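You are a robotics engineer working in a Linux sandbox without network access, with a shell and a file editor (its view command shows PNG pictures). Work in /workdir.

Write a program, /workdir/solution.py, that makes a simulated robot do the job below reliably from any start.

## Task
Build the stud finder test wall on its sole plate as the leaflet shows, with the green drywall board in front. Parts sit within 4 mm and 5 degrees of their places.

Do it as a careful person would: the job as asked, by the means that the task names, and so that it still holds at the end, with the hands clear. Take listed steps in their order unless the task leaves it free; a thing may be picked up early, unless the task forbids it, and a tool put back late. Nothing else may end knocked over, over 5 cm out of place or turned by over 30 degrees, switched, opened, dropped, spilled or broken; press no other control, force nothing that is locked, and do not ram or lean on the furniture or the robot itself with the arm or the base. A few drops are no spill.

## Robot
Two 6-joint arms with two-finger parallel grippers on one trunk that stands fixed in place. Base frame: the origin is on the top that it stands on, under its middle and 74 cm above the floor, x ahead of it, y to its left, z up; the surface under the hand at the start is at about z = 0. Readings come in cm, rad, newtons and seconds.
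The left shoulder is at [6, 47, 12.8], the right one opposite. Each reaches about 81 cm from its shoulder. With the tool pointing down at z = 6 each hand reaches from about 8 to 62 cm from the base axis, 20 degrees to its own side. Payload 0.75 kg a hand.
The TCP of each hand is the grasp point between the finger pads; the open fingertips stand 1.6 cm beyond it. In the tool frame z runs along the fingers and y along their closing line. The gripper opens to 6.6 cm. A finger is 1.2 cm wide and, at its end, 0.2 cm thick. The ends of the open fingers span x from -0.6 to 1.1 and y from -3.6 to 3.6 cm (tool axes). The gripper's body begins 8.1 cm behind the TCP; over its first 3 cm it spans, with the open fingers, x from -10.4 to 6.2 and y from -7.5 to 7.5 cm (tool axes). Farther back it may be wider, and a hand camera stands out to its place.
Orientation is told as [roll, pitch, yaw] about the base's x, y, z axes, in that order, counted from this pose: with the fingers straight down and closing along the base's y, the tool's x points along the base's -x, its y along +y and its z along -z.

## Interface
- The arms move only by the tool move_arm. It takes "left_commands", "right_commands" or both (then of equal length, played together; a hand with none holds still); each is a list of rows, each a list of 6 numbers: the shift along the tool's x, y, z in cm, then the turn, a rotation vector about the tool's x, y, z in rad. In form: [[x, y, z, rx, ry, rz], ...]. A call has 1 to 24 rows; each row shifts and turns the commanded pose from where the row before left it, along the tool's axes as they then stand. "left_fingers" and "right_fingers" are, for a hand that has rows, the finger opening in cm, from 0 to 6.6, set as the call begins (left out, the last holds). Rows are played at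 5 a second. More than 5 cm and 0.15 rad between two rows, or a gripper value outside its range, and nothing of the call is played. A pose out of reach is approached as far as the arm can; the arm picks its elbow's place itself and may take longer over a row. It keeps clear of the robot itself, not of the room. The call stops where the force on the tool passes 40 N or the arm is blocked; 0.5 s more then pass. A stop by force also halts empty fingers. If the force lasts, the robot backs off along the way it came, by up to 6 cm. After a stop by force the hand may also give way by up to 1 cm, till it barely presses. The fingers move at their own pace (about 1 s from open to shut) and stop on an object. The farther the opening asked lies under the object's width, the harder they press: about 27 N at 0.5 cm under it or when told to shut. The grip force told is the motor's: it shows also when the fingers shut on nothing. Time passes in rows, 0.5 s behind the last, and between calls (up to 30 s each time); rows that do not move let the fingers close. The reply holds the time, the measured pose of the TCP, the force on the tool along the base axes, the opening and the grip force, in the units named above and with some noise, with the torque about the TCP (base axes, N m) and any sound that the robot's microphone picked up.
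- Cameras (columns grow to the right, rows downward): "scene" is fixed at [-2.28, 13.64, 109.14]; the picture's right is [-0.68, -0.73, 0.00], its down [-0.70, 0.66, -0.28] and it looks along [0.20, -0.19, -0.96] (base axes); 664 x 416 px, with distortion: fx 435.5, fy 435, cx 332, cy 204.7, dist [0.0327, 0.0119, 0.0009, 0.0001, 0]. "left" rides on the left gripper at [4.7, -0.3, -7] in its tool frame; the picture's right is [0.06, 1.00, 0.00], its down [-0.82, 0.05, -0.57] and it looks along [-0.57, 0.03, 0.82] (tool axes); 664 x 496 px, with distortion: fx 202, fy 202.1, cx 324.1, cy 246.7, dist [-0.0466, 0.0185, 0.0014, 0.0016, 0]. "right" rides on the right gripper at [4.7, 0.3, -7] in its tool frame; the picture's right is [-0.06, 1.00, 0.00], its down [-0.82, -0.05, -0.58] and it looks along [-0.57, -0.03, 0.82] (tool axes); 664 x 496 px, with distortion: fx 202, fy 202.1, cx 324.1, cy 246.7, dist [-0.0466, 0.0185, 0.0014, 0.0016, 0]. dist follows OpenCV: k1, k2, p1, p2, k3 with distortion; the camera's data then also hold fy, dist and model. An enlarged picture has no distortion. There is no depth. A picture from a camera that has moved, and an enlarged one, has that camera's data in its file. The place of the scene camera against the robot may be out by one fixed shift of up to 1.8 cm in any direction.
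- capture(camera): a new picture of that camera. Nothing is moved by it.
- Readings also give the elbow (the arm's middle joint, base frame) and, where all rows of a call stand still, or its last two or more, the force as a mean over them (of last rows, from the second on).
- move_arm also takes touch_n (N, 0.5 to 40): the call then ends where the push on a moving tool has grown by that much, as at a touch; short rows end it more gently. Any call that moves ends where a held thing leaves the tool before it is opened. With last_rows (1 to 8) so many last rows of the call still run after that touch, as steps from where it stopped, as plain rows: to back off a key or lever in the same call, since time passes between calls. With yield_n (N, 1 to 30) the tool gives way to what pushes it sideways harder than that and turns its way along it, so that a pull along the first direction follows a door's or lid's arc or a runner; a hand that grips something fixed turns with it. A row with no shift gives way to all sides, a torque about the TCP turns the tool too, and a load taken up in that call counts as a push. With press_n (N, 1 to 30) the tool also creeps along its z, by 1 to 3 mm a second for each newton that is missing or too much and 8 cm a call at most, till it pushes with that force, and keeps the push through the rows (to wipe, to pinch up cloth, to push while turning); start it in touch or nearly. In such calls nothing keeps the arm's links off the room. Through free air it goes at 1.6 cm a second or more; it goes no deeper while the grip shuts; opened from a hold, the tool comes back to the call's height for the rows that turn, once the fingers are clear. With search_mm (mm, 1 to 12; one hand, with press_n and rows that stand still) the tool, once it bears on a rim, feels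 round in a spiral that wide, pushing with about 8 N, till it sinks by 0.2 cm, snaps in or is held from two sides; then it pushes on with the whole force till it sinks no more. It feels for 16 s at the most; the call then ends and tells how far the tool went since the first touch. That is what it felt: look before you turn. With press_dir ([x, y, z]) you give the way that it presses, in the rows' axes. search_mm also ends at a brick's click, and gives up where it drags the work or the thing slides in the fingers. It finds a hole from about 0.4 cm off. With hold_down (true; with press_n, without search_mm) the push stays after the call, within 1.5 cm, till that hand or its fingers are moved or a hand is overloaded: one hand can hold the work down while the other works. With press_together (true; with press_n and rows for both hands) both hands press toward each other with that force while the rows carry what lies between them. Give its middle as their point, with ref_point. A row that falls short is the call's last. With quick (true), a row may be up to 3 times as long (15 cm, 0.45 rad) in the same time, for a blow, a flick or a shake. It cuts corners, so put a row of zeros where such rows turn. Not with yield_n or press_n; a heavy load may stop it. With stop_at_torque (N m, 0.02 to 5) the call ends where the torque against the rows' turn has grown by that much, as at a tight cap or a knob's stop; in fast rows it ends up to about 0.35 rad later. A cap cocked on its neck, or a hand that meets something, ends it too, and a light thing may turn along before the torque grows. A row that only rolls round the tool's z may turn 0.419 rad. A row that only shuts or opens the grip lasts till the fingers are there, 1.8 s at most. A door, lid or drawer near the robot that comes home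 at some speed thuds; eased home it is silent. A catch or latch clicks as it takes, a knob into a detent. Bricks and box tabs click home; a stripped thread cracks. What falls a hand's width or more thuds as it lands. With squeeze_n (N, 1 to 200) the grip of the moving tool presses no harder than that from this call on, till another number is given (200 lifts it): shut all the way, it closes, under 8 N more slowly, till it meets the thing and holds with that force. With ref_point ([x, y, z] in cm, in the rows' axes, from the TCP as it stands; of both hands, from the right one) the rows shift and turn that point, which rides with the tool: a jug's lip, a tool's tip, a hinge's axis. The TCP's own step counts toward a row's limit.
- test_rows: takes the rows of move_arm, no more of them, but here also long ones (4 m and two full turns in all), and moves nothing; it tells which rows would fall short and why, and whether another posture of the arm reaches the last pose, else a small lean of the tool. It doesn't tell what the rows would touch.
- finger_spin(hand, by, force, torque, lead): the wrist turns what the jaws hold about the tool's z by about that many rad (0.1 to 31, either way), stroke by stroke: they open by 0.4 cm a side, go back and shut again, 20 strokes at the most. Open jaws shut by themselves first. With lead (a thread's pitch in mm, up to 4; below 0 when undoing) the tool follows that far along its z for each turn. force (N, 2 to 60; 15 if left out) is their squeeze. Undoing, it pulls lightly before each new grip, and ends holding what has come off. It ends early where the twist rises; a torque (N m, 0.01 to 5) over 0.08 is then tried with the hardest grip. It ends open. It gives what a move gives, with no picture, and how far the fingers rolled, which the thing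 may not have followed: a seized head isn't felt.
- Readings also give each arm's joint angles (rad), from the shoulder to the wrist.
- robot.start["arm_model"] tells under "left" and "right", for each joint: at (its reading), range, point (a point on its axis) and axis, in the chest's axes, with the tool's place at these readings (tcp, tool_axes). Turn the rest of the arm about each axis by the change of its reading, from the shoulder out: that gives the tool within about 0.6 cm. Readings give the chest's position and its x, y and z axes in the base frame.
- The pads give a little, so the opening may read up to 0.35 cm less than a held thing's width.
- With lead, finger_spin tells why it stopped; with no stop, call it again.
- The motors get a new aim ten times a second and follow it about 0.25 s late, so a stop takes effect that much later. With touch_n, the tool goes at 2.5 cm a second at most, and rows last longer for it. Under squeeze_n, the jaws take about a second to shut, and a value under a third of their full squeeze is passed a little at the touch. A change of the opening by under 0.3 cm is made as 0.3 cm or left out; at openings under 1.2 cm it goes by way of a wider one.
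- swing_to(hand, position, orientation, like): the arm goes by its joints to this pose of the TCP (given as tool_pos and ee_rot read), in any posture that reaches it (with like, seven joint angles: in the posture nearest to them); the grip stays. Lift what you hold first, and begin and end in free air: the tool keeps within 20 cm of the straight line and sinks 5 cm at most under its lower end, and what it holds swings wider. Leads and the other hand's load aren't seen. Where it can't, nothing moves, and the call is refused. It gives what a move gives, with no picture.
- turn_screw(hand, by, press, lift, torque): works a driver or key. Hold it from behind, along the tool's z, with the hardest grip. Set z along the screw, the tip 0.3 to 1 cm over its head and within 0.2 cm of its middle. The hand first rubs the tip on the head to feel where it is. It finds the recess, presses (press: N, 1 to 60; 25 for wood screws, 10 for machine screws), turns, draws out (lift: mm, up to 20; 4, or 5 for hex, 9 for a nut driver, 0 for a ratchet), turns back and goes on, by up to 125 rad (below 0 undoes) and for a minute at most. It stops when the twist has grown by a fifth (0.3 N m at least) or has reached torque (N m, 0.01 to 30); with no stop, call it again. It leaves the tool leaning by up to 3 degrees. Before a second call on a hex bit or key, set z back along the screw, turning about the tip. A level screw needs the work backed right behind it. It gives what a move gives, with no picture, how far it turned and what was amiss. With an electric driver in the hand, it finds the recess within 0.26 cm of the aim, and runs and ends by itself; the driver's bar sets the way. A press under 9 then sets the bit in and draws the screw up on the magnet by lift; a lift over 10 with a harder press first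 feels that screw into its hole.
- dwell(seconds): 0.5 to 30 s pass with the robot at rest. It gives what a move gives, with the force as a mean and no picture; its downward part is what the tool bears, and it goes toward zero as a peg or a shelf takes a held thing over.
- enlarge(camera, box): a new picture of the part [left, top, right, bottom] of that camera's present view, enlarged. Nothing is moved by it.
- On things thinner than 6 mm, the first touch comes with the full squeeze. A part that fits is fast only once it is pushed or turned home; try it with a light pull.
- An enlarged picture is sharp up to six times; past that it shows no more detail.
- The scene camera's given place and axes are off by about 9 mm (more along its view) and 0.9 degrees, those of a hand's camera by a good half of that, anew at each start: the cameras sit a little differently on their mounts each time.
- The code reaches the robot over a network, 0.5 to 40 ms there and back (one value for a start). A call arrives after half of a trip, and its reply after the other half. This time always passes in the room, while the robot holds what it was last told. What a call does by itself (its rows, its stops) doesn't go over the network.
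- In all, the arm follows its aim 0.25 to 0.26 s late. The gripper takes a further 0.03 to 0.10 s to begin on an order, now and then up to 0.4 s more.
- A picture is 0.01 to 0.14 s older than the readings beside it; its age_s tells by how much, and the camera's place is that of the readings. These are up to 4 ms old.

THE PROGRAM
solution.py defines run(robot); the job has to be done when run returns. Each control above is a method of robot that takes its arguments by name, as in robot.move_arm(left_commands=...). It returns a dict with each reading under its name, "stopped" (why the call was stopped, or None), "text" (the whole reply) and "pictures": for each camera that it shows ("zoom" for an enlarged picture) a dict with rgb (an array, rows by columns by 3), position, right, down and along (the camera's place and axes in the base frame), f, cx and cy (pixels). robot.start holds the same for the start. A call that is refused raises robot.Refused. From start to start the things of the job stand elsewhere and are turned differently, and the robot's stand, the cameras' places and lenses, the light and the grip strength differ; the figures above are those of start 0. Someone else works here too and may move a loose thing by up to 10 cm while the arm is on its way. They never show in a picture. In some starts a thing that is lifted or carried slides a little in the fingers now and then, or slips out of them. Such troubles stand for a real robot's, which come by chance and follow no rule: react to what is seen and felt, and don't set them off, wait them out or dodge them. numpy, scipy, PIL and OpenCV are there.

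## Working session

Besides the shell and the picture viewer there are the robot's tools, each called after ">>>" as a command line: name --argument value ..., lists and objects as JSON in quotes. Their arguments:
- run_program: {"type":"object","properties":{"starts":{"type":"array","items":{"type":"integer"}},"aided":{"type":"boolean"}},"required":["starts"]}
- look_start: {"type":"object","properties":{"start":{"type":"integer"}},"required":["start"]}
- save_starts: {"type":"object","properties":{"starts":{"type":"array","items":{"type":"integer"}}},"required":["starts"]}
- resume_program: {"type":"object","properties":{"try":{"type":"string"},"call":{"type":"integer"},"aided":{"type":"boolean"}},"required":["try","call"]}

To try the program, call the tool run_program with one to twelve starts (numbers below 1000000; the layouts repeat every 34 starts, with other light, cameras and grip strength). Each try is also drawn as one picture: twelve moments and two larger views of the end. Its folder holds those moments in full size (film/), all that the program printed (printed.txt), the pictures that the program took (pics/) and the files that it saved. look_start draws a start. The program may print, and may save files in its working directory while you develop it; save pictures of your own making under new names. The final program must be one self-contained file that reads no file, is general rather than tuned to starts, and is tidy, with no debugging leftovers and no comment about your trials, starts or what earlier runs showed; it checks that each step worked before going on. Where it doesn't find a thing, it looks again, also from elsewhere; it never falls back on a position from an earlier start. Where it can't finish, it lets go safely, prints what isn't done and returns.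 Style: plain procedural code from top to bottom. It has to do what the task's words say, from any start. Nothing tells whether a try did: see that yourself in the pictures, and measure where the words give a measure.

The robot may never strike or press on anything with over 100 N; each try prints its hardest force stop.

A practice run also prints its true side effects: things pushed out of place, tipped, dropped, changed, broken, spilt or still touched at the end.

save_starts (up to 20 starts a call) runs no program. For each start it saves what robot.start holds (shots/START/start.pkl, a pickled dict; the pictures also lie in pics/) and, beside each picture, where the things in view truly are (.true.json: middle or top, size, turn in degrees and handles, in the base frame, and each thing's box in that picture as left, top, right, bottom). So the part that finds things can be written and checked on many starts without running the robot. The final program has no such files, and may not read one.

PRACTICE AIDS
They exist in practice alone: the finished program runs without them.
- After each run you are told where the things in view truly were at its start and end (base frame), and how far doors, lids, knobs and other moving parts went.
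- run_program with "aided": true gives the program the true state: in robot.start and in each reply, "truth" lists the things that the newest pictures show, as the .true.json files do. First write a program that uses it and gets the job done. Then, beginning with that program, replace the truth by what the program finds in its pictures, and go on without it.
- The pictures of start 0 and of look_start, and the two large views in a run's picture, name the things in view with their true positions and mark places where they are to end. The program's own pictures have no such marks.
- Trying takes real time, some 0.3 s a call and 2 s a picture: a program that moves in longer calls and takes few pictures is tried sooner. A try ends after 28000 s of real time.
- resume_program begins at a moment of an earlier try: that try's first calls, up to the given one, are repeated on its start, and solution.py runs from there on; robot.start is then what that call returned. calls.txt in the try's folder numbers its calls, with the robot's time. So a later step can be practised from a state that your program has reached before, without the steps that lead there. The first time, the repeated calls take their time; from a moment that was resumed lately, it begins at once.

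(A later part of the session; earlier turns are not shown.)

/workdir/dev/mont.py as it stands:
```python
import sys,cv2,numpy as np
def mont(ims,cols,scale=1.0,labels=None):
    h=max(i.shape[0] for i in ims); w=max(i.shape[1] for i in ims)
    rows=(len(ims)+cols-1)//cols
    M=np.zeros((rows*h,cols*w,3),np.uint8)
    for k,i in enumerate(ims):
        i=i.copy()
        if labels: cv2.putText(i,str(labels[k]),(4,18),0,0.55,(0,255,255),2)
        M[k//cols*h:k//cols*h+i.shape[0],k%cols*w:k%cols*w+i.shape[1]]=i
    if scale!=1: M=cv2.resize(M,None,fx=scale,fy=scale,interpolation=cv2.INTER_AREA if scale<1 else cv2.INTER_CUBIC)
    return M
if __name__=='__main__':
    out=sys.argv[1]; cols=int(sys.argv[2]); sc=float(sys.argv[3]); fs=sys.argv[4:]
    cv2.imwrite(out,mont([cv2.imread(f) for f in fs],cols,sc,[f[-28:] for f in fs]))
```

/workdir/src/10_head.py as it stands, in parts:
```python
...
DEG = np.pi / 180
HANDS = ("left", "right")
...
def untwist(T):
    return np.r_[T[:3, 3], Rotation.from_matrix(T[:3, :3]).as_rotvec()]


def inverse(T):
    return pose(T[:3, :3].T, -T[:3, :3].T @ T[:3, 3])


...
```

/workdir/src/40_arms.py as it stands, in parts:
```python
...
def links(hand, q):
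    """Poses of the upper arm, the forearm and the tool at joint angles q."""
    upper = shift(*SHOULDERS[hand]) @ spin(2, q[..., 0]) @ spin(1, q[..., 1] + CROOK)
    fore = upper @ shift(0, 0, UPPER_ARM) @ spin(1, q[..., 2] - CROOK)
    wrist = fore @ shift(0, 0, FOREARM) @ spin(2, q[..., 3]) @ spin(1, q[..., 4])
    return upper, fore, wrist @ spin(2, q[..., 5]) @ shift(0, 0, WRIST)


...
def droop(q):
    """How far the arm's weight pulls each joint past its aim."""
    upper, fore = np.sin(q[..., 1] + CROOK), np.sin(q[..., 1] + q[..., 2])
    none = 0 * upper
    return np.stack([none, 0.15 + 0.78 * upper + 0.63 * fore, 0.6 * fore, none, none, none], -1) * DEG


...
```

View /tmp/m1.png

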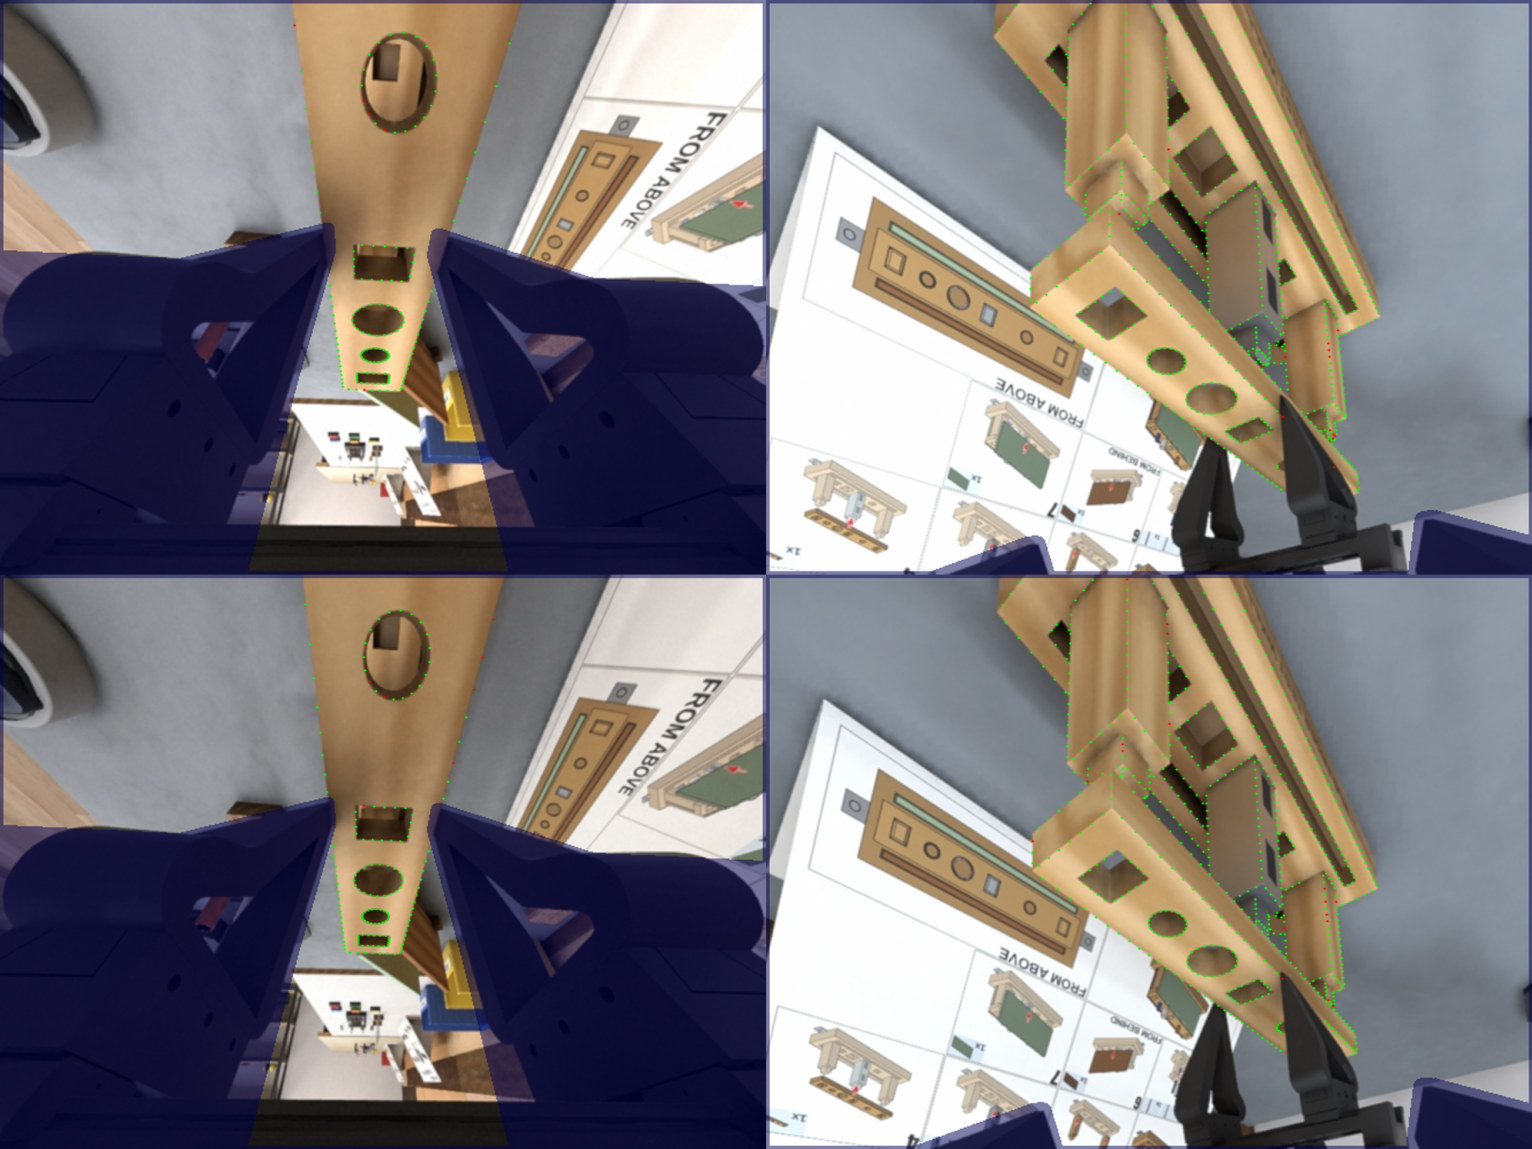

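```bash
cd /workdir/dev; python - <<'X'
from lib import *
M=pickle.load(open('/workdir/runs/020_start19/moves.pkl','rb'))
for c,h,aims,q,pl,F in M:
    if 760<c<791 or 956<c<972: print(c,h,len(aims),'aim-q',np.round((aims[-1]+droop(q)-q)/DEG,2),'q',np.round(q,2),'min elbow aim %.2f'%aims[:,2].min(),'F',F, np.round(links(h,q)[2][:3,3],1), untwist(inverse(links(h,q)[2])@links(h,aims[-1]+droop(q))[2])*[1,1,1,57,57,57])
X
sed -n '778,790p' ../runs/020_start19/calls.txt
```

```text
763 left 21 aim-q [-0.46 -0.82  2.39 -0.42 -1.48  0.24] q [-0.82 -0.57  2.16 -0.15  1.25  0.58] min elbow aim 1.61 F [ 2.5 -1.8  2.9] [20.8 26.9 21.8] [ 0.55 -0.54  0.82  0.45 -0.12  0.31]
765 left 3 aim-q [-0.44 -0.78  2.33 -0.42 -1.46  0.26] q [-0.82 -0.57  2.16 -0.15  1.25  0.58] min elbow aim 2.19 F [ 3.  -1.1  2.4] [20.8 26.9 21.8] [ 0.53 -0.52  0.81  0.45 -0.12  0.31]
766 left 19 aim-q [-0.59  0.96  1.68 -0.92 -2.13  0.96] q [-0.83 -0.38  2.6  -0.28  0.62  0.77] min elbow aim 2.18 F [ 0.4 -1.3  2. ] [20.1 26.9  5.9] [ 0.65 -0.52  0.85  0.41  0.34  0.33]
767 left 4 aim-q [-0.62  0.86  0.85 -0.52 -2.22 -0.22] q [-0.83 -0.34  2.6  -0.29  0.65  0.8 ] min elbow aim 2.61 F [-3.3  2.9 -0.7] [19.4 27.3  4.8] [ 0.06 -0.13  0.59 -0.29 -0.33 -0.34]
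768 left 5 aim-q [-0.73  0.44  1.58 -0.59 -1.93 -0.02] q [-0.83 -0.35  2.6  -0.29  0.62  0.78] min elbow aim 2.62 F [ 4.9 -2.1 -0.9] [19.9 27.   5.2] [ 0.53 -0.49  0.64  0.14  0.1  -0.14]
770 left 12 aim-q [-0.61  1.27  1.25 -1.15 -2.05  0.69] q [-0.83 -0.25  2.66 -0.38  0.48  0.88] min elbow aim 2.62 F [ 1.1 -1.2  2.8] [19.6 27.   2.1] [ 0.59 -0.41  0.73  0.2   0.45 -0.18]
771 left 3 aim-q [-0.28  1.21  0.57 -1.26 -2.14  0.83] q [-0.83 -0.24  2.65 -0.37  0.5   0.88] min elbow aim 2.66 F [-4.1  3.3  2. ] [19.5 27.3  1.9] [ 0.08 -0.    0.56 -0.29 -0.3  -0.33]
772 left 5 aim-q [-0.94  0.39  1.68 -1.29 -2.33  0.92] q [-0.83 -0.24  2.65 -0.38  0.48  0.89] min elbow aim 2.67 F [ 2.2 -2.6 -0.2] [19.8 27.   2.1] [ 0.5  -0.55  0.55 -0.11 -0.16  0.31]
774 left 2 aim-q [-0.51  0.98  0.86 -1.25 -2.39  0.65] q [-0.82 -0.23  2.65 -0.37  0.51  0.89] min elbow aim 2.65 F [-3.1  3.4  0.5] [19.5 27.2  1.9] [ 0.12 -0.11  0.56 -0.39 -0.41 -0.29]
775 left 5 aim-q [-0.86  0.78  1.48 -1.81 -2.36  1.17] q [-0.83 -0.25  2.65 -0.37  0.48  0.89] min elbow aim 2.66 F [ 5.1 -2.1 -1.3] [19.7 27.   2.2] [ 0.41 -0.53  0.63  0.09 -0.21 -0.02]
776 left 4 aim-q [-0.53  1.08  1.45 -1.58 -2.42  0.7 ] q [-0.83 -0.24  2.65 -0.37  0.48  0.9 ] min elbow aim 2.67 F [0.2 0.3 0.7] [19.7 27.1  2. ] [ 0.54 -0.39  0.71  0.01  0.07 -0.63]
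777 left 4 aim-q [-0.93  1.03  1.43 -1.74 -2.3   1.01] q [-0.83 -0.24  2.65 -0.37  0.48  0.89] min elbow aim 2.67 F [2.1 0.  0.5] [19.7 27.1  2. ] [ 0.45 -0.58  0.71  0.25  0.03 -0.08]
778 left 4 aim-q [-0.87  1.01  1.41 -1.38 -2.51  0.98] q [-0.83 -0.24  2.66 -0.38  0.48  0.89] min elbow aim 2.67 F [ 0.1 -0.5  2. ] [19.5 27.1  2. ] [ 0.44 -0.44  0.7  -0.06 -0.01  0.16]
779 left 7 aim-q [-0.65  1.02  1.4  -1.82 -2.26  1.47] q [-0.84 -0.24  2.66 -0.37  0.48  0.88] min elbow aim 2.67 F [ 1.7 -0.7 -0.2] [19.6 27.   2. ] [ 0.47 -0.47  0.68  0.19 -0.01  0.05]
780 left 19 aim-q [-0.66  0.12  0.79 -0.59 -2.06 -0.13] q [-0.84 -0.36  2.6  -0.28  0.67  0.79] min elbow aim 2.60 F [ 1.3  1.1 -5.6] [19.2 27.4  5.3] [-0.15 -0.12  0.32 -0.52 -0.94 -0.11]
781 left 21 aim-q [-0.38 -0.65  1.19  0.07 -1.59 -0.99] q [-0.83 -0.56  2.19 -0.18  1.29  0.62] min elbow aim 2.20 F [-1.   0.1 -5.5] [19.3 27.4 20.7] [ 0.04 -0.09  0.33 -0.57 -0.81 -0.69]
782 left 24 aim-q [-0.66 -0.85  2.92  0.21 -2.36 -0.12] q [-1.05  0.55  0.85 -0.14  1.46  0.53] min elbow aim 0.89 F [-5.4 10.4 -6.8] [31.6 -2.7 21.3] [ 0.04 -0.55  0.76 -0.17 -0.16  0.25]
784 left 12 aim-q [-0.61 -1.3   4.2   0.21 -2.9  -0.5 ] q [-1.09  0.74  0.57 -0.05  1.7   0.48] min elbow aim 0.64 F [-6.5 13.1 -4.9] [30.9 -3.4 18.6] [-0.05 -0.53  0.94 -0.09  0.08 -0.05]
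785 left 5 aim-q [-0.05 -2.36  4.09  0.04 -2.38 -0.53] q [-1.09  0.72  0.58 -0.04  1.69  0.47] min elbow aim 0.59 F [  6.4 -14.    2.8] [31.  -3.4 19.6] [ 0.25 -0.18 -0.18 -0.31 -0.56 -0.56]
786 right 17 aim-q [ 0.1  -0.14  0.91  0.41 -0.83 -0.36] q [ 1.06 -0.58  1.9  -0.02  1.05 -0.03] min elbow aim 1.64 F [2.2 1.1 3.7] [ 21.9 -19.7  34.1] [ 0.24  0.2   0.32 -0.43 -0.07 -0.23]
789 left 10 aim-q [ 0.04 -2.72  4.86 -0.22 -2.94 -0.1 ] q [-1.09  0.71  0.64 -0.05  1.64  0.48] min elbow aim 0.60 F [  6.7 -14.7   3.6] [31.2 -3.3 18.6] [ 0.34 -0.23 -0.13 -0.18 -0.81 -0.24]
790 left 6 aim-q [ 0.04 -2.37  3.97 -0.18 -2.26 -0.16] q [-1.09  0.7   0.66 -0.05  1.63  0.48] min elbow aim 0.66 F [  7.6 -13.    3.5] [31.2 -3.3 18.5] [ 0.32 -0.21 -0.25 -0.14 -0.66 -0.28]
959 left 5 aim-q [ 0.13 -1.87  5.36 -0.03 -3.29 -0.39] q [-1.09  0.69  0.62 -0.05  1.66  0.48] min elbow aim 0.66 F [ 4.2 -6.9  2.8] [30.9 -3.3 20.4] [ 0.48 -0.08  0.96  0.1   0.17 -0.7 ]
960 left 6 aim-q [ 0.02 -1.93  4.81  0.09 -3.07 -0.29] q [-1.09  0.69  0.63 -0.05  1.66  0.48] min elbow aim 0.64 F [ 3.7 -8.5  2.2] [31.1 -3.1 20. ] [ 0.36 -0.1   0.61 -0.16 -0.13 -0.47]
961 left 6 aim-q [-0.62 -1.92  4.7   0.23 -2.99 -0.22] q [-1.09  0.69  0.63 -0.05  1.65  0.48] min elbow aim 0.65 F [ 5.1 -8.9  3.5] [31.2 -3.1 20. ] [ 0.1  -0.61  0.61 -0.18 -0.1   0.23]
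962 left 6 aim-q [-0.73 -1.97  4.52  0.29 -2.89 -0.27] q [-1.09  0.69  0.63 -0.05  1.65  0.48] min elbow aim 0.65 F [ 1.4 -2.6 -1.1] [31.1 -3.1 19.8] [ 0.03 -0.69  0.46 -0.28 -0.2   0.31]
963 left 6 aim-q [-0.67 -1.84  4.09  0.24 -2.54 -0.34] q [-1.09  0.69  0.64 -0.05  1.65  0.48] min elbow aim 0.65 F [  6.4 -10.4   3.4] [31.  -3.2 19.8] [ 0.05 -0.65  0.36 -0.23 -0.18  0.2 ]
964 left 5 aim-q [-0.56 -1.86  4.33  0.09 -2.7  -0.37] q [-1.09  0.69  0.64 -0.05  1.65  0.48] min elbow aim 0.66 F [  5.3 -10.1   3.1] [31.  -3.2 19.9] [ 0.09 -0.61  0.46 -0.09 -0.19  0.06]
965 left 6 aim-q [ 0.   -1.86  4.34 -0.11 -3.02 -0.33] q [-1.09  0.69  0.64 -0.05  1.65  0.48] min elbow aim 0.65 F [-1.5  2.6 -2.2] [31.  -3.1 19.8] [ 0.2  -0.13  0.44 -0.15 -0.53 -0.44]
967 left 5 aim-q [ 0.03  0.08  0.18 -0.09 -0.54  0.03] q [-1.09  0.69  0.63 -0.05  1.66  0.48] min elbow aim 0.63 F [-5.1 11.1 -4. ] [30.9 -3.  19.9] [-0.11  0.07  0.17 -0.06 -0.29 -0.01]
968 left 2 aim-q [ 0.02  0.01  0.33 -0.08 -0.62  0.03] q [-1.09  0.69  0.63 -0.05  1.66  0.48] min elbow aim 0.63 F [-4.2  8.9 -4.1] [30.9 -3.  19.9] [-0.1   0.06  0.18 -0.06 -0.29 -0.01]
969 left 2 aim-q [ 0.01  0.12  0.14 -0.03 -0.44  0.01] q [-1.09  0.69  0.64 -0.05  1.66  0.48] min elbow aim 0.63 F [-4.   8.6 -3.9] [30.9 -3.  19.9] [-0.09  0.06  0.19 -0.06 -0.17 -0.  ]
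971 left 5 aim-q [ 0.27 -0.67  0.53 -0.12 -0.04  0.04] q [-1.07  0.54  0.77 -0.05  1.67  0.49] min elbow aim 0.64 F [  6.9 -12.1   4.5] [30.3  0.3 23.3] [ 0.24  0.09 -0.36 -0.03 -0.21 -0.21]
778 1318.8 s move_arm
779 1321.4 s move_arm
780 1326.0 s move_arm
781 1330.8 s move_arm
782 1336.4 s move_arm
783 1336.6 s enlarge
784 1340.8 s move_arm
785 1342.6 s move_arm
786 1348.0 s move_arm
787 1348.2 s enlarge
788 1348.8 s enlarge
789 1355.8 s move_arm
790 1357.7 s move_arm
```

```bash
cd /workdir/dev; cat > ds.py <<'X'
from lib import *
for d in sys.argv[1:]:
  M=pickle.load(open('/workdir/runs/%s/moves.pkl'%d,'rb'))
  for H in HANDS:
    out=[]
    for c,h,aims,q,pl,F in M:
        if h==H and len(aims)>=12:
            e=untwist(inverse(links(h,q)[2])@links(h,aims[-1]+droop(q))[2]); out.append('%d:%.1f'%(c,np.linalg.norm(e[:3])))
    print(d,H,' '.join(out))
X
python ds.py 020_start19 019_start10 | cut -c1-1800
```

```text
020_start19 left 3:0.3 11:0.3 18:0.2 39:0.5 52:0.4 77:0.4 83:0.4 89:0.7 99:0.2 100:0.7 103:0.4 132:0.3 139:0.4 155:0.4 157:0.4 158:0.7 164:0.5 183:0.4 195:0.7 197:0.4 201:0.7 369:0.8 373:1.2 562:0.4 565:1.0 568:1.4 579:0.3 581:0.5 584:0.9 590:1.1 609:0.9 612:1.4 617:0.4 619:0.7 620:0.7 626:1.2 645:0.9 648:1.3 652:0.4 653:0.4 655:0.6 656:0.9 662:1.3 676:1.1 678:0.6 682:1.1 684:1.1 703:1.2 706:1.1 709:1.0 718:0.2 720:0.2 723:0.9 727:0.6 732:0.9 747:0.4 756:1.0 763:1.1 766:1.2 770:1.0 780:0.4 781:0.3 782:0.9 784:1.1 973:0.2 975:0.3 981:0.2 1019:0.5 1082:0.3 1106:0.4 1112:0.3 1146:0.4 1200:0.2 1239:0.3 1260:0.4 1326:0.3 1353:0.7 1383:0.3 1409:0.6 1434:0.2
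020_start19 right 30:0.3 57:0.5 84:0.3 104:0.3 133:0.3 168:0.5 174:0.3 203:0.6 583:0.4 594:0.4 600:0.3 630:0.2 636:0.4 666:0.3 672:0.2 687:0.3 689:0.3 693:0.3 695:0.3 729:0.5 758:0.2 786:0.4 974:0.4 985:0.5 991:0.6 999:0.6 1012:0.3 1013:0.6 1049:0.5 1079:0.4 1080:0.3 1087:0.5 1104:0.3 1116:0.3 1122:0.4 1130:0.4 1141:0.3 1142:0.4 1199:0.2 1237:0.2 1244:0.5 1254:0.4 1255:0.6 1294:0.5 1318:0.6 1324:0.4 1332:0.3 1346:0.4 1348:0.6 1356:0.8 1381:0.5 1388:0.4 1402:0.5 1404:0.6 1433:0.3
019_start10 left 3:0.3 10:0.4 17:0.3 53:0.6 78:0.3 83:0.4 94:0.3 95:0.5 98:0.4 122:0.3 129:0.5 137:0.4 138:0.2 139:0.4 143:0.7 175:0.3 181:0.5 184:0.5 193:0.4 194:0.4 196:0.5 214:0.5 221:0.3 246:0.6 357:0.3 381:0.5 501:0.3 523:0.4 572:0.4 598:0.4 651:0.3 676:0.5 716:0.2
019_start10 right 7:0.2 21:0.2 28:0.2 37:0.6 48:0.3 51:0.7 69:0.9 71:0.6 76:0.2 100:0.6 124:0.2 144:0.5 176:0.2 200:0.4 222:0.2 227:0.6 237:0.5 238:0.4 240:0.5 306:0.4 355:0.2 362:0.4 375:0.4 376:0.6 472:0.1 499:0.2 506:0.5 517:0.3 518:0.6 543:0.3 570:0.1 577:0.5 592:0.6 593:0.7 601:0.7 649:0.3 656:0.7 669:0.5 671:0.7 675:0.5 715:0.2
```

```bash
cd /workdir && wc -l src/* && ls dev runs
```

```text
  142 src/10_head.py
  166 src/20_shapes.py
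  296 src/30_vision.py
  265 src/40_arms.py
  144 src/50_paths.py
  288 src/60_seeing.py
  226 src/70_planning.py
  393 src/80_job.py
 1920 total
dev:
a1.py
a2.py
a3.py
a4.py
a5.py
b1.py
b2.py
base.py
build.sh
c1.py
col.py
cov1.py
debug.py
ds.py
e1.py
ed.py
ef.py
f1.py
kin.py
lay.py
lib.py
mem.py
mk1.py
mk2.py
mock.py
mont.py
mv1.py
o1.py
pl1.py
pl2.py
plot.py
res.sh
rk.py
rs.py
rw.py
s1.py
se1.py
se2.py
sm.py
soles.pkl
st1.py
st2.py
sv.py
t1.py
t2.py
t3.py
t4.py
t5.py
t6.py
tm.py
tm2.py
tm3.py
tm4.py
v1.py
va.py
vis0.py
w1.py
w2.py
x_drop.py
x_resume.py
x_self.py
x_step.py
x_survey.py

runs:
003_start4
004_start4
005_start4
006_start4
007_start4
008_start0
008_start4
009_start11
009_start7
010_start0
010_start11
010_start12
010_start14
010_start18
010_start25
010_start26
010_start3
010_start7
010_start9
011_start0
011_start11
011_start14
011_start18
011_start3
011_start7
011_start9
012_start16
012_start2
013_start2
014_start12
014_start16
014_start2
014_start7
015_start7
016_start2
017_start0
017_start11
017_start12
017_start16
017_start3
017_start7
018_start0
018_start11
018_start14
018_start16
018_start7
018_start9
019_start1
019_start10
019_start13
019_start5
019_start6
019_start8
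020_start15
020_start17
020_start19
020_start20
020_start21
020_start22
```

```bash
cd /workdir && cat src/10_head.py src/20_shapes.py
```

```text
"""Build the stud finder test wall on its sole plate.

The parts are found by matching edge models in the hand cameras' pictures.  The sole plate is
screwed down, so each picture of it also tells how far that arm's readings are from the truth.
Lengths are in cm, angles in rad, and poses are 4 x 4 matrices in the robot's base frame.
"""
import contextlib
import functools
import itertools

import cv2
import numpy as np
from scipy.spatial.transform import Rotation

DEG = np.pi / 180
HANDS = ("left", "right")
SIDE = {"left": 1, "right": -1}
OTHER = {"left": "right", "right": "left"}

# The arms: link lengths, the crook of the upper arm, and each joint's range.
SHOULDERS = {"left": (6, 47, 12.8), "right": (6, -47, 12.8)}
UPPER_ARM, FOREARM, WRIST, CROOK = 30.585, 30.0, 19.97, 0.196
LOWEST = np.array([-2.4, -1.7, CROOK + 0.16, -2.2, 0.22, -2.95])
HIGHEST = np.array([2.4, 1.17, 2.95, 2.2, 2.12, 2.95])
DOWN = np.diag([-1.0, 1.0, -1.0, 1.0])
PAD = np.array([0.38, 0.0, 0.9])
WIDE_OPEN = 6.6

# The ways in which a part can slide between the pads: along x and z, and about y.
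SLIDES = np.array([1, 0, 1, 0, 1, 0])

# The room at either side of the robot's middle, and of the sole plate in the middle of its bench.
ELBOW_ROOM, BENCH = 60.5, 73

# The kit.  The sole plate's x runs from the copper end to the blue end, and its y to the back.
FLOOR, SOLE_TOP, WALL_TOP = 1.2, 3.2, 14.3
STUD_X, SHOULDER_Z, SLOT_Y = 10.8, 11.3, 3.2
COPPER_X, WHITE_X, BLUE_X = -5.4, 3.8, 7.4

# Heights above its seat at which a part meets an opening, and the height at which it is let go.
GATES = {"stud": (2.0,), "plate": (2.0,), "pipe": (13.1, 2.0), "board": (2.0,)}
RELEASE = {"stud": 0.0, "plate": 0.0, "pipe": 0.7, "board": 1.3}
OVERHEAD = 18.5

# How much wider than a part the fingers open when it is in the wall.
EASE = {"stud": 1.6, "plate": 1.6, "pipe": 0.9, "board": 0.5}

# How closely a part is lined up over an opening, and how far past the rim it is then aimed.
AIM = {"stud": 0.07, "plate": 0.13, "pipe": 0.035, "board": 0.09}
PRESS = {"stud": 0.7, "plate": 0.7, "pipe": 0.55, "board": 0.65}

# How far off the pose of a part may be: in the fingers (tool frame), let go over its seat,
# down in its seat, and once it has been measured there.
GRIP_SPREAD = np.array([0.3, 0.06, 0.3, 0.6 * DEG, 4 * DEG, 0.6 * DEG])
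SEAT_SPREAD = np.array([0.15, 0.15, 0.4, 2 * DEG, 2 * DEG, 1 * DEG])
SNUG_SPREAD = np.array([0.04, 0.04, 0.01, 2 * DEG, 2 * DEG, 0.5 * DEG])
WALL_SPREAD = np.array([0.05, 0.05, 0.02, 0.3 * DEG, 0.3 * DEG, 0.3 * DEG])

# Rounds of places from which to look over the table: degrees inward, radius, height and lean.
ROUNDS = ([(75, 26, 33, -2), (52, 25, 34, 7), (28, 31, 34, 6), (-5, 17, 33, 0), (22, 20, 34, 3)],
          [(88, 20, 32, 0), (62, 36, 32, 8), (40, 38, 32, 8), (8, 28, 33, 0), (45, 14, 33, 0)],
          [(70, 14, 31, 0), (50, 29, 30, 0), (15, 12, 31, 0), (-20, 13, 31, 0)])

# Colours as log(red / green) and log(blue / green), then the spread of each.
COLOURS = {
    "pine": (0.225, -0.345, 0.06, 0.11),
    "steel": (0.0, 0.0, 0.05, 0.05),
    "copper": (0.6, -0.66, 0.13, 0.24),
    "white": (0.045, -0.055, 0.045, 0.055),
    "blue": (-0.38, 0.44, 0.22, 0.17),
    "plywood": (0.345, -0.46, 0.07, 0.12),
    "green": (-0.085, -0.14, 0.04, 0.05),
}


class Trouble(Exception):
    """A step did not go as planned."""


# ---------------------------------------------------------------- poses

def pose(rotation=np.eye(3), position=(0, 0, 0)):
    T = np.eye(4)
    T[:3, :3], T[:3, 3] = rotation, position
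    return T


def turn(*vector):
    return cv2.Rodrigues(np.array(vector, float))[0]


def shift(*position):
    return pose(position=position)


def spin(axis, angle):
    """Turns about the x, y or z axis (0, 1, 2) by each of the angles."""
    T = np.zeros(np.shape(angle) + (4, 4)) + np.eye(4)
    a, b = (axis + 1) % 3, (axis + 2) % 3
    T[..., a, a] = T[..., b, b] = np.cos(angle)
    T[..., a, b], T[..., b, a] = -np.sin(angle), np.sin(angle)
    return T


def flat(x, y, z, yaw):
    return pose(turn(0, 0, yaw), (x, y, z))


def twist(v):
    return pose(turn(*v[3:]), v[:3])


def untwist(T):
    return np.r_[T[:3, 3], Rotation.from_matrix(T[:3, :3]).as_rotvec()]


def inverse(T):
    return pose(T[:3, :3].T, -T[:3, :3].T @ T[:3, 3])


def apply(T, points):
    if T.ndim == 2:
        return np.asarray(points, float) @ T[:3, :3].T + T[:3, 3]
    return np.asarray(points, float) @ np.swapaxes(T[..., :3, :3], -1, -2) + T[..., None, :3, 3]


def raised(T, height):
    return shift(0, 0, height) @ T


def unit(v):
    return v / (np.linalg.norm(v, axis=-1, keepdims=True) + 1e-12)


def yaw_of(T):
    return np.arctan2(T[1, 0], T[0, 0])


def wrap(angle):
    return (angle + np.pi) % (2 * np.pi) - np.pi


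# ---------------------------------------------------------------- shapes
# A shape has "edges", "skin" (points on its surface, with normals) and solid "boxes" (middle and
# half size).  An edge sample is a row: point, tangent, the normals of the two faces that meet
# there, a radius (for a pipe's outline) and a flag: 1 if it is darker on its left, and -1 if it
# only shows as an outline.

def line(a, b, normal, other, step, dark=0, radius=0.0):
    a, b = np.array(a, float), np.array(b, float)
    length = np.linalg.norm(b - a)
    count = max(2, round(length / step))
    margin = min(0.12 / length, 0.2)
    along = margin + (1 - 2 * margin) * (np.arange(count) + 0.5) / count
    rest = np.r_[(b - a) / length, normal, other, radius, dark]
    return np.c_[a + np.outer(along, b - a), np.tile(rest, (count, 1))]


def outline(corners, step):
    """A dark patch or a pocket's rim; its corners run anticlockwise as seen from outside."""
    corners = np.array(corners, float)
    normal = unit(np.cross(corners[1] - corners[0], corners[2] - corners[1]))
    return np.vstack([line(corners[i - 1], corners[i], normal, normal, step, 1) for i in range(4)])


def rectangle(x, y, z, length, width):
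    return np.array([(x + a * length / 2, y + b * width / 2, z)
                     for a, b in ((-1, -1), (1, -1), (1, 1), (-1, 1))])


def ring(x, z, radius, facing, hole=False):
    angle = np.arange(20) * np.pi / 10
    out = np.c_[np.cos(angle), np.sin(angle), 0 * angle]
    normal = np.tile((0, 0, facing), (len(angle), 1))
    return np.c_[radius * out + (x, 0, z), np.cross((0, 0, 1), out), normal,
                 normal if hole else out, 0 * angle, 0 * angle + hole]


def block(low, high, step, rims=(-1, 1)):
    """Edges of the solid between two level rectangles, with the rims at its bottom and top."""
    sides = [unit(np.cross(low[i] - low[i - 1], high[i] - low[i])) for i in range(4)]
    edges = [line(low[i], high[i], sides[i], sides[(i + 1) % 4], step) for i in range(4)]
    for facing in rims:
        rim = high if facing > 0 else low
        edges += [line(rim[i - 1], rim[i], (0, 0, facing), sides[i], min(step, 0.7))
                  for i in range(4)]
    return np.vstack(edges)


def cuboid(length, width, bottom, top, step, rims=(-1, 1)):
    return block(rectangle(0, 0, bottom, length, width), rectangle(0, 0, top, length, width),
                 step, rims)


def box_skin(middle, half, counts):
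    rows = []
    for axis, side in itertools.product(range(3), (-1, 1)):
        ticks = [[side] if i == axis else (2 * np.arange(n) + 1) / n - 1
                 for i, n in enumerate(counts)]
        rows += [np.r_[middle + np.multiply(half, p), side * np.eye(3)[axis]]
                 for p in itertools.product(*ticks)]
    return np.array(rows)


def sole_shape():
    pockets = [(x, 0, 2.7, 3.9) for x in (-STUD_X, 0, STUD_X)]
    pockets += [(COPPER_X, 0, 1.88, 1.88), (WHITE_X, 0, 2.77, 2.77), (BLUE_X, 0, 1.88, 1.88)]
    pockets += [(0, y, 24.2, 1.04) for y in (-SLOT_Y, SLOT_Y)]
    edges = [outline(rectangle(x, y, SOLE_TOP, a, b), 0.7) for x, y, a, b in pockets]
    edges.append(outline(rectangle(0, 0, SOLE_TOP, 28, 10), 0.7) * np.r_[np.ones(13), 0])
    skin = [(x, y, SOLE_TOP, 0, 0, 1) for x in np.linspace(-13, 13, 10) for y in (-4.4, 4.4)]
    skin += [(x, 0, SOLE_TOP, 0, 0, 1) for x in (-13.2, -8.6, -7.4, -3.6, -2.3, 13.2)]
    return dict(kind="sole", colour="pine", edges=np.vstack(edges), skin=np.array(skin),
                boxes=[((0, 0, SOLE_TOP / 2), (14, 5, SOLE_TOP / 2))])


def stud_shape(colour):
    edges = [cuboid(2.6, 3.8, 0.24, SHOULDER_Z, 0.6), cuboid(1.6, 2.2, SHOULDER_Z, 12.9, 0.4, [1]),
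             block(rectangle(0, 0, 12.9, 1.6, 2.2), rectangle(0, 0, 13.3, 1.12, 1.72), 0.4, [1])]
    body = ((0, 0, SHOULDER_Z / 2), (1.3, 1.9, SHOULDER_Z / 2))
    return dict(kind="stud", colour=colour, edges=np.vstack(edges),
                skin=box_skin(*body, (2, 2, 6)), boxes=[body, ((0, 0, 12.3), (0.8, 1.1, 0.6))])


def plate_shape():
    edges = [cuboid(26, 4.6, 0, 1.8, 0.7)]
    edges += [outline(rectangle(x, 0, 1.8, 1.75, 2.38), 0.5) for x in (-STUD_X, 0, STUD_X)]
    edges += [ring(x, 1.8, radius, 1, hole=True)
              for x, radius in ((COPPER_X, 0.89), (WHITE_X, 1.345), (BLUE_X, 0.89))]
    skin = [(x, y, 1.8, 0, 0, 1) for x in np.linspace(-12.4, 12.4, 10) for y in (-1.8, 1.8)]
    skin += [(x, 0, 1.8, 0, 0, 1) for x in (-8.8, -7.5, -3.6, -2)]
    return dict(kind="plate", colour="pine", edges=np.vstack(edges), skin=np.array(skin),
                boxes=[((0, 0, 0.9), (13, 2.3, 0.9))])


def pipe_shape(colour, radius, bore):
    none = (0, 0, 0)
    edges = [line((0, 0, 0), (0, 0, 15.8), none, none, 0.6, 0, r) for r in (-radius, radius)]
    edges += [ring(0, 0, radius, -1), ring(0, 15.8, radius, 1), ring(0, 15.8, bore, 1, hole=True)]
    skin = [(0, 0, z, 0, 0, 0) for z in np.linspace(3.5, 14.5, 16)]
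    return dict(kind="pipe", colour=colour, edges=np.vstack(edges), skin=np.array(skin),
                boxes=[((0, 0, 7.9), (radius, radius, 7.9))])


def board_shape(colour):
    body = ((0, 0, 6.5), (12, 0.45, 6.3))
    bevel = block(rectangle(0, 0, 12.8, 24, 0.9), rectangle(0, 0, 13, 23.77, 0.67), 0.5)
    bevel[bevel[:, 2] > 12.99, 13] = -1
    return dict(kind="board", colour=colour, skin=box_skin(*body, (8, 1, 4)), boxes=[body],
                edges=np.vstack([cuboid(24, 0.9, 0.2, 12.8, 0.5, [-1]), bevel]))


def leaflet_shape():
    corners = np.array([(-21, -9.65, 0), (21, -9.65, 0), (21, 3.75, 26.5), (-21, 3.75, 26.5)])
    edges = outline(corners, 1.5) * np.r_[np.ones(13), 0]
    middle = corners.mean(0)
    skin = np.c_[middle + 0.96 * (edges[::2, :3] - middle), edges[::2, 6:9]]
    boxes = [((0, 0.253 * z, z + 1.1), (21, 9.65 - 0.253 * z, 1.1)) for z in np.arange(12) * 2.2]
    return dict(kind="leaflet", colour="white", edges=edges, skin=skin, boxes=boxes)


@functools.cache
def kit():
    """The shapes of the loose things."""
    return {"leaflet": leaflet_shape(), "top plate": plate_shape(),
            "drywall board": board_shape("green"), "plywood board": board_shape("plywood"),
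            "pine stud 1": stud_shape("pine"), "pine stud 2": stud_shape("pine"),
            "copper pipe": pipe_shape("copper", 0.8, 0.68), "blue conduit": pipe_shape("blue", 0.8, 0.62),
            "white pipe": pipe_shape("white", 1.225, 1.0), "steel stud": stud_shape("steel")}


def solid(T, *spans):
    """A thing that is only an obstacle; each span is its x, y and z from and to."""
    spans = np.reshape(spans, (-1, 3, 2))
    return dict(T=T, shape=dict(boxes=[(span.mean(1), np.ptp(span, axis=1) / 2) for span in spans]))


def hand_solid(T, opening):
    spans = [(-10.4, 6.2, -7.5, 7.5, -13, -8.1), (-3.3, 3.3, -3.3, 3.3, -23, -13),
             (3.9, 5.5, -1.1, 1.1, -8.1, -6.8)]
    for left, right, thick, back, front in ((-0.3, 1.1, 0.45, 0.5, 1.55), (-0.6, 1.4, 0.95, -1, 0.5),
                                            (-1, 1.8, 1.45, -2.5, -1), (-1.4, 2.2, 1.95, -4, -2.5),
                                            (-1.6, 2.2, 2.9, -6, -4), (-2, 2.6, 3.5, -8.1, -6)):
        spans += [(left, right, side * opening / 2, side * (opening / 2 + thick), back, front)
                  for side in (-1, 1)]
    return solid(T, *spans)


FINGER = dict(tip=(0.93, 0.0, 1.54), heel=(-0.17, 0.03, 1.52), outer=(0.92, 0.19, 1.54),
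              knee=(2.18, 1.93, -3.96), inner=(-1.38, 0.19, -4.09))


def finger_points(opening, side):
    """Corners of a finger's outline in the tool frame."""
    return {name: np.array((x, side * (opening / 2 + y), z)) for name, (x, y, z) in FINGER.items()}


def fingers_shape(opening):
    edges, none = [], (0, 0, 0)
    for side in (-1, 1):
        p = finger_points(opening, side)
        pieces = [(p["knee"], p["outer"], 0.25), (p["tip"], p["heel"], 0.12),
                  (p["heel"], p["inner"], 0.25),
                  (p["knee"] + (0, side * 1.0, 0), p["knee"] + (0, side * 0.2, 0), 0.15)]
        edges += [line(*(a, b)[::side], none, none, step, 1) for a, b, step in pieces]
    return dict(kind="fingers", edges=np.vstack(edges), boxes=[])
```

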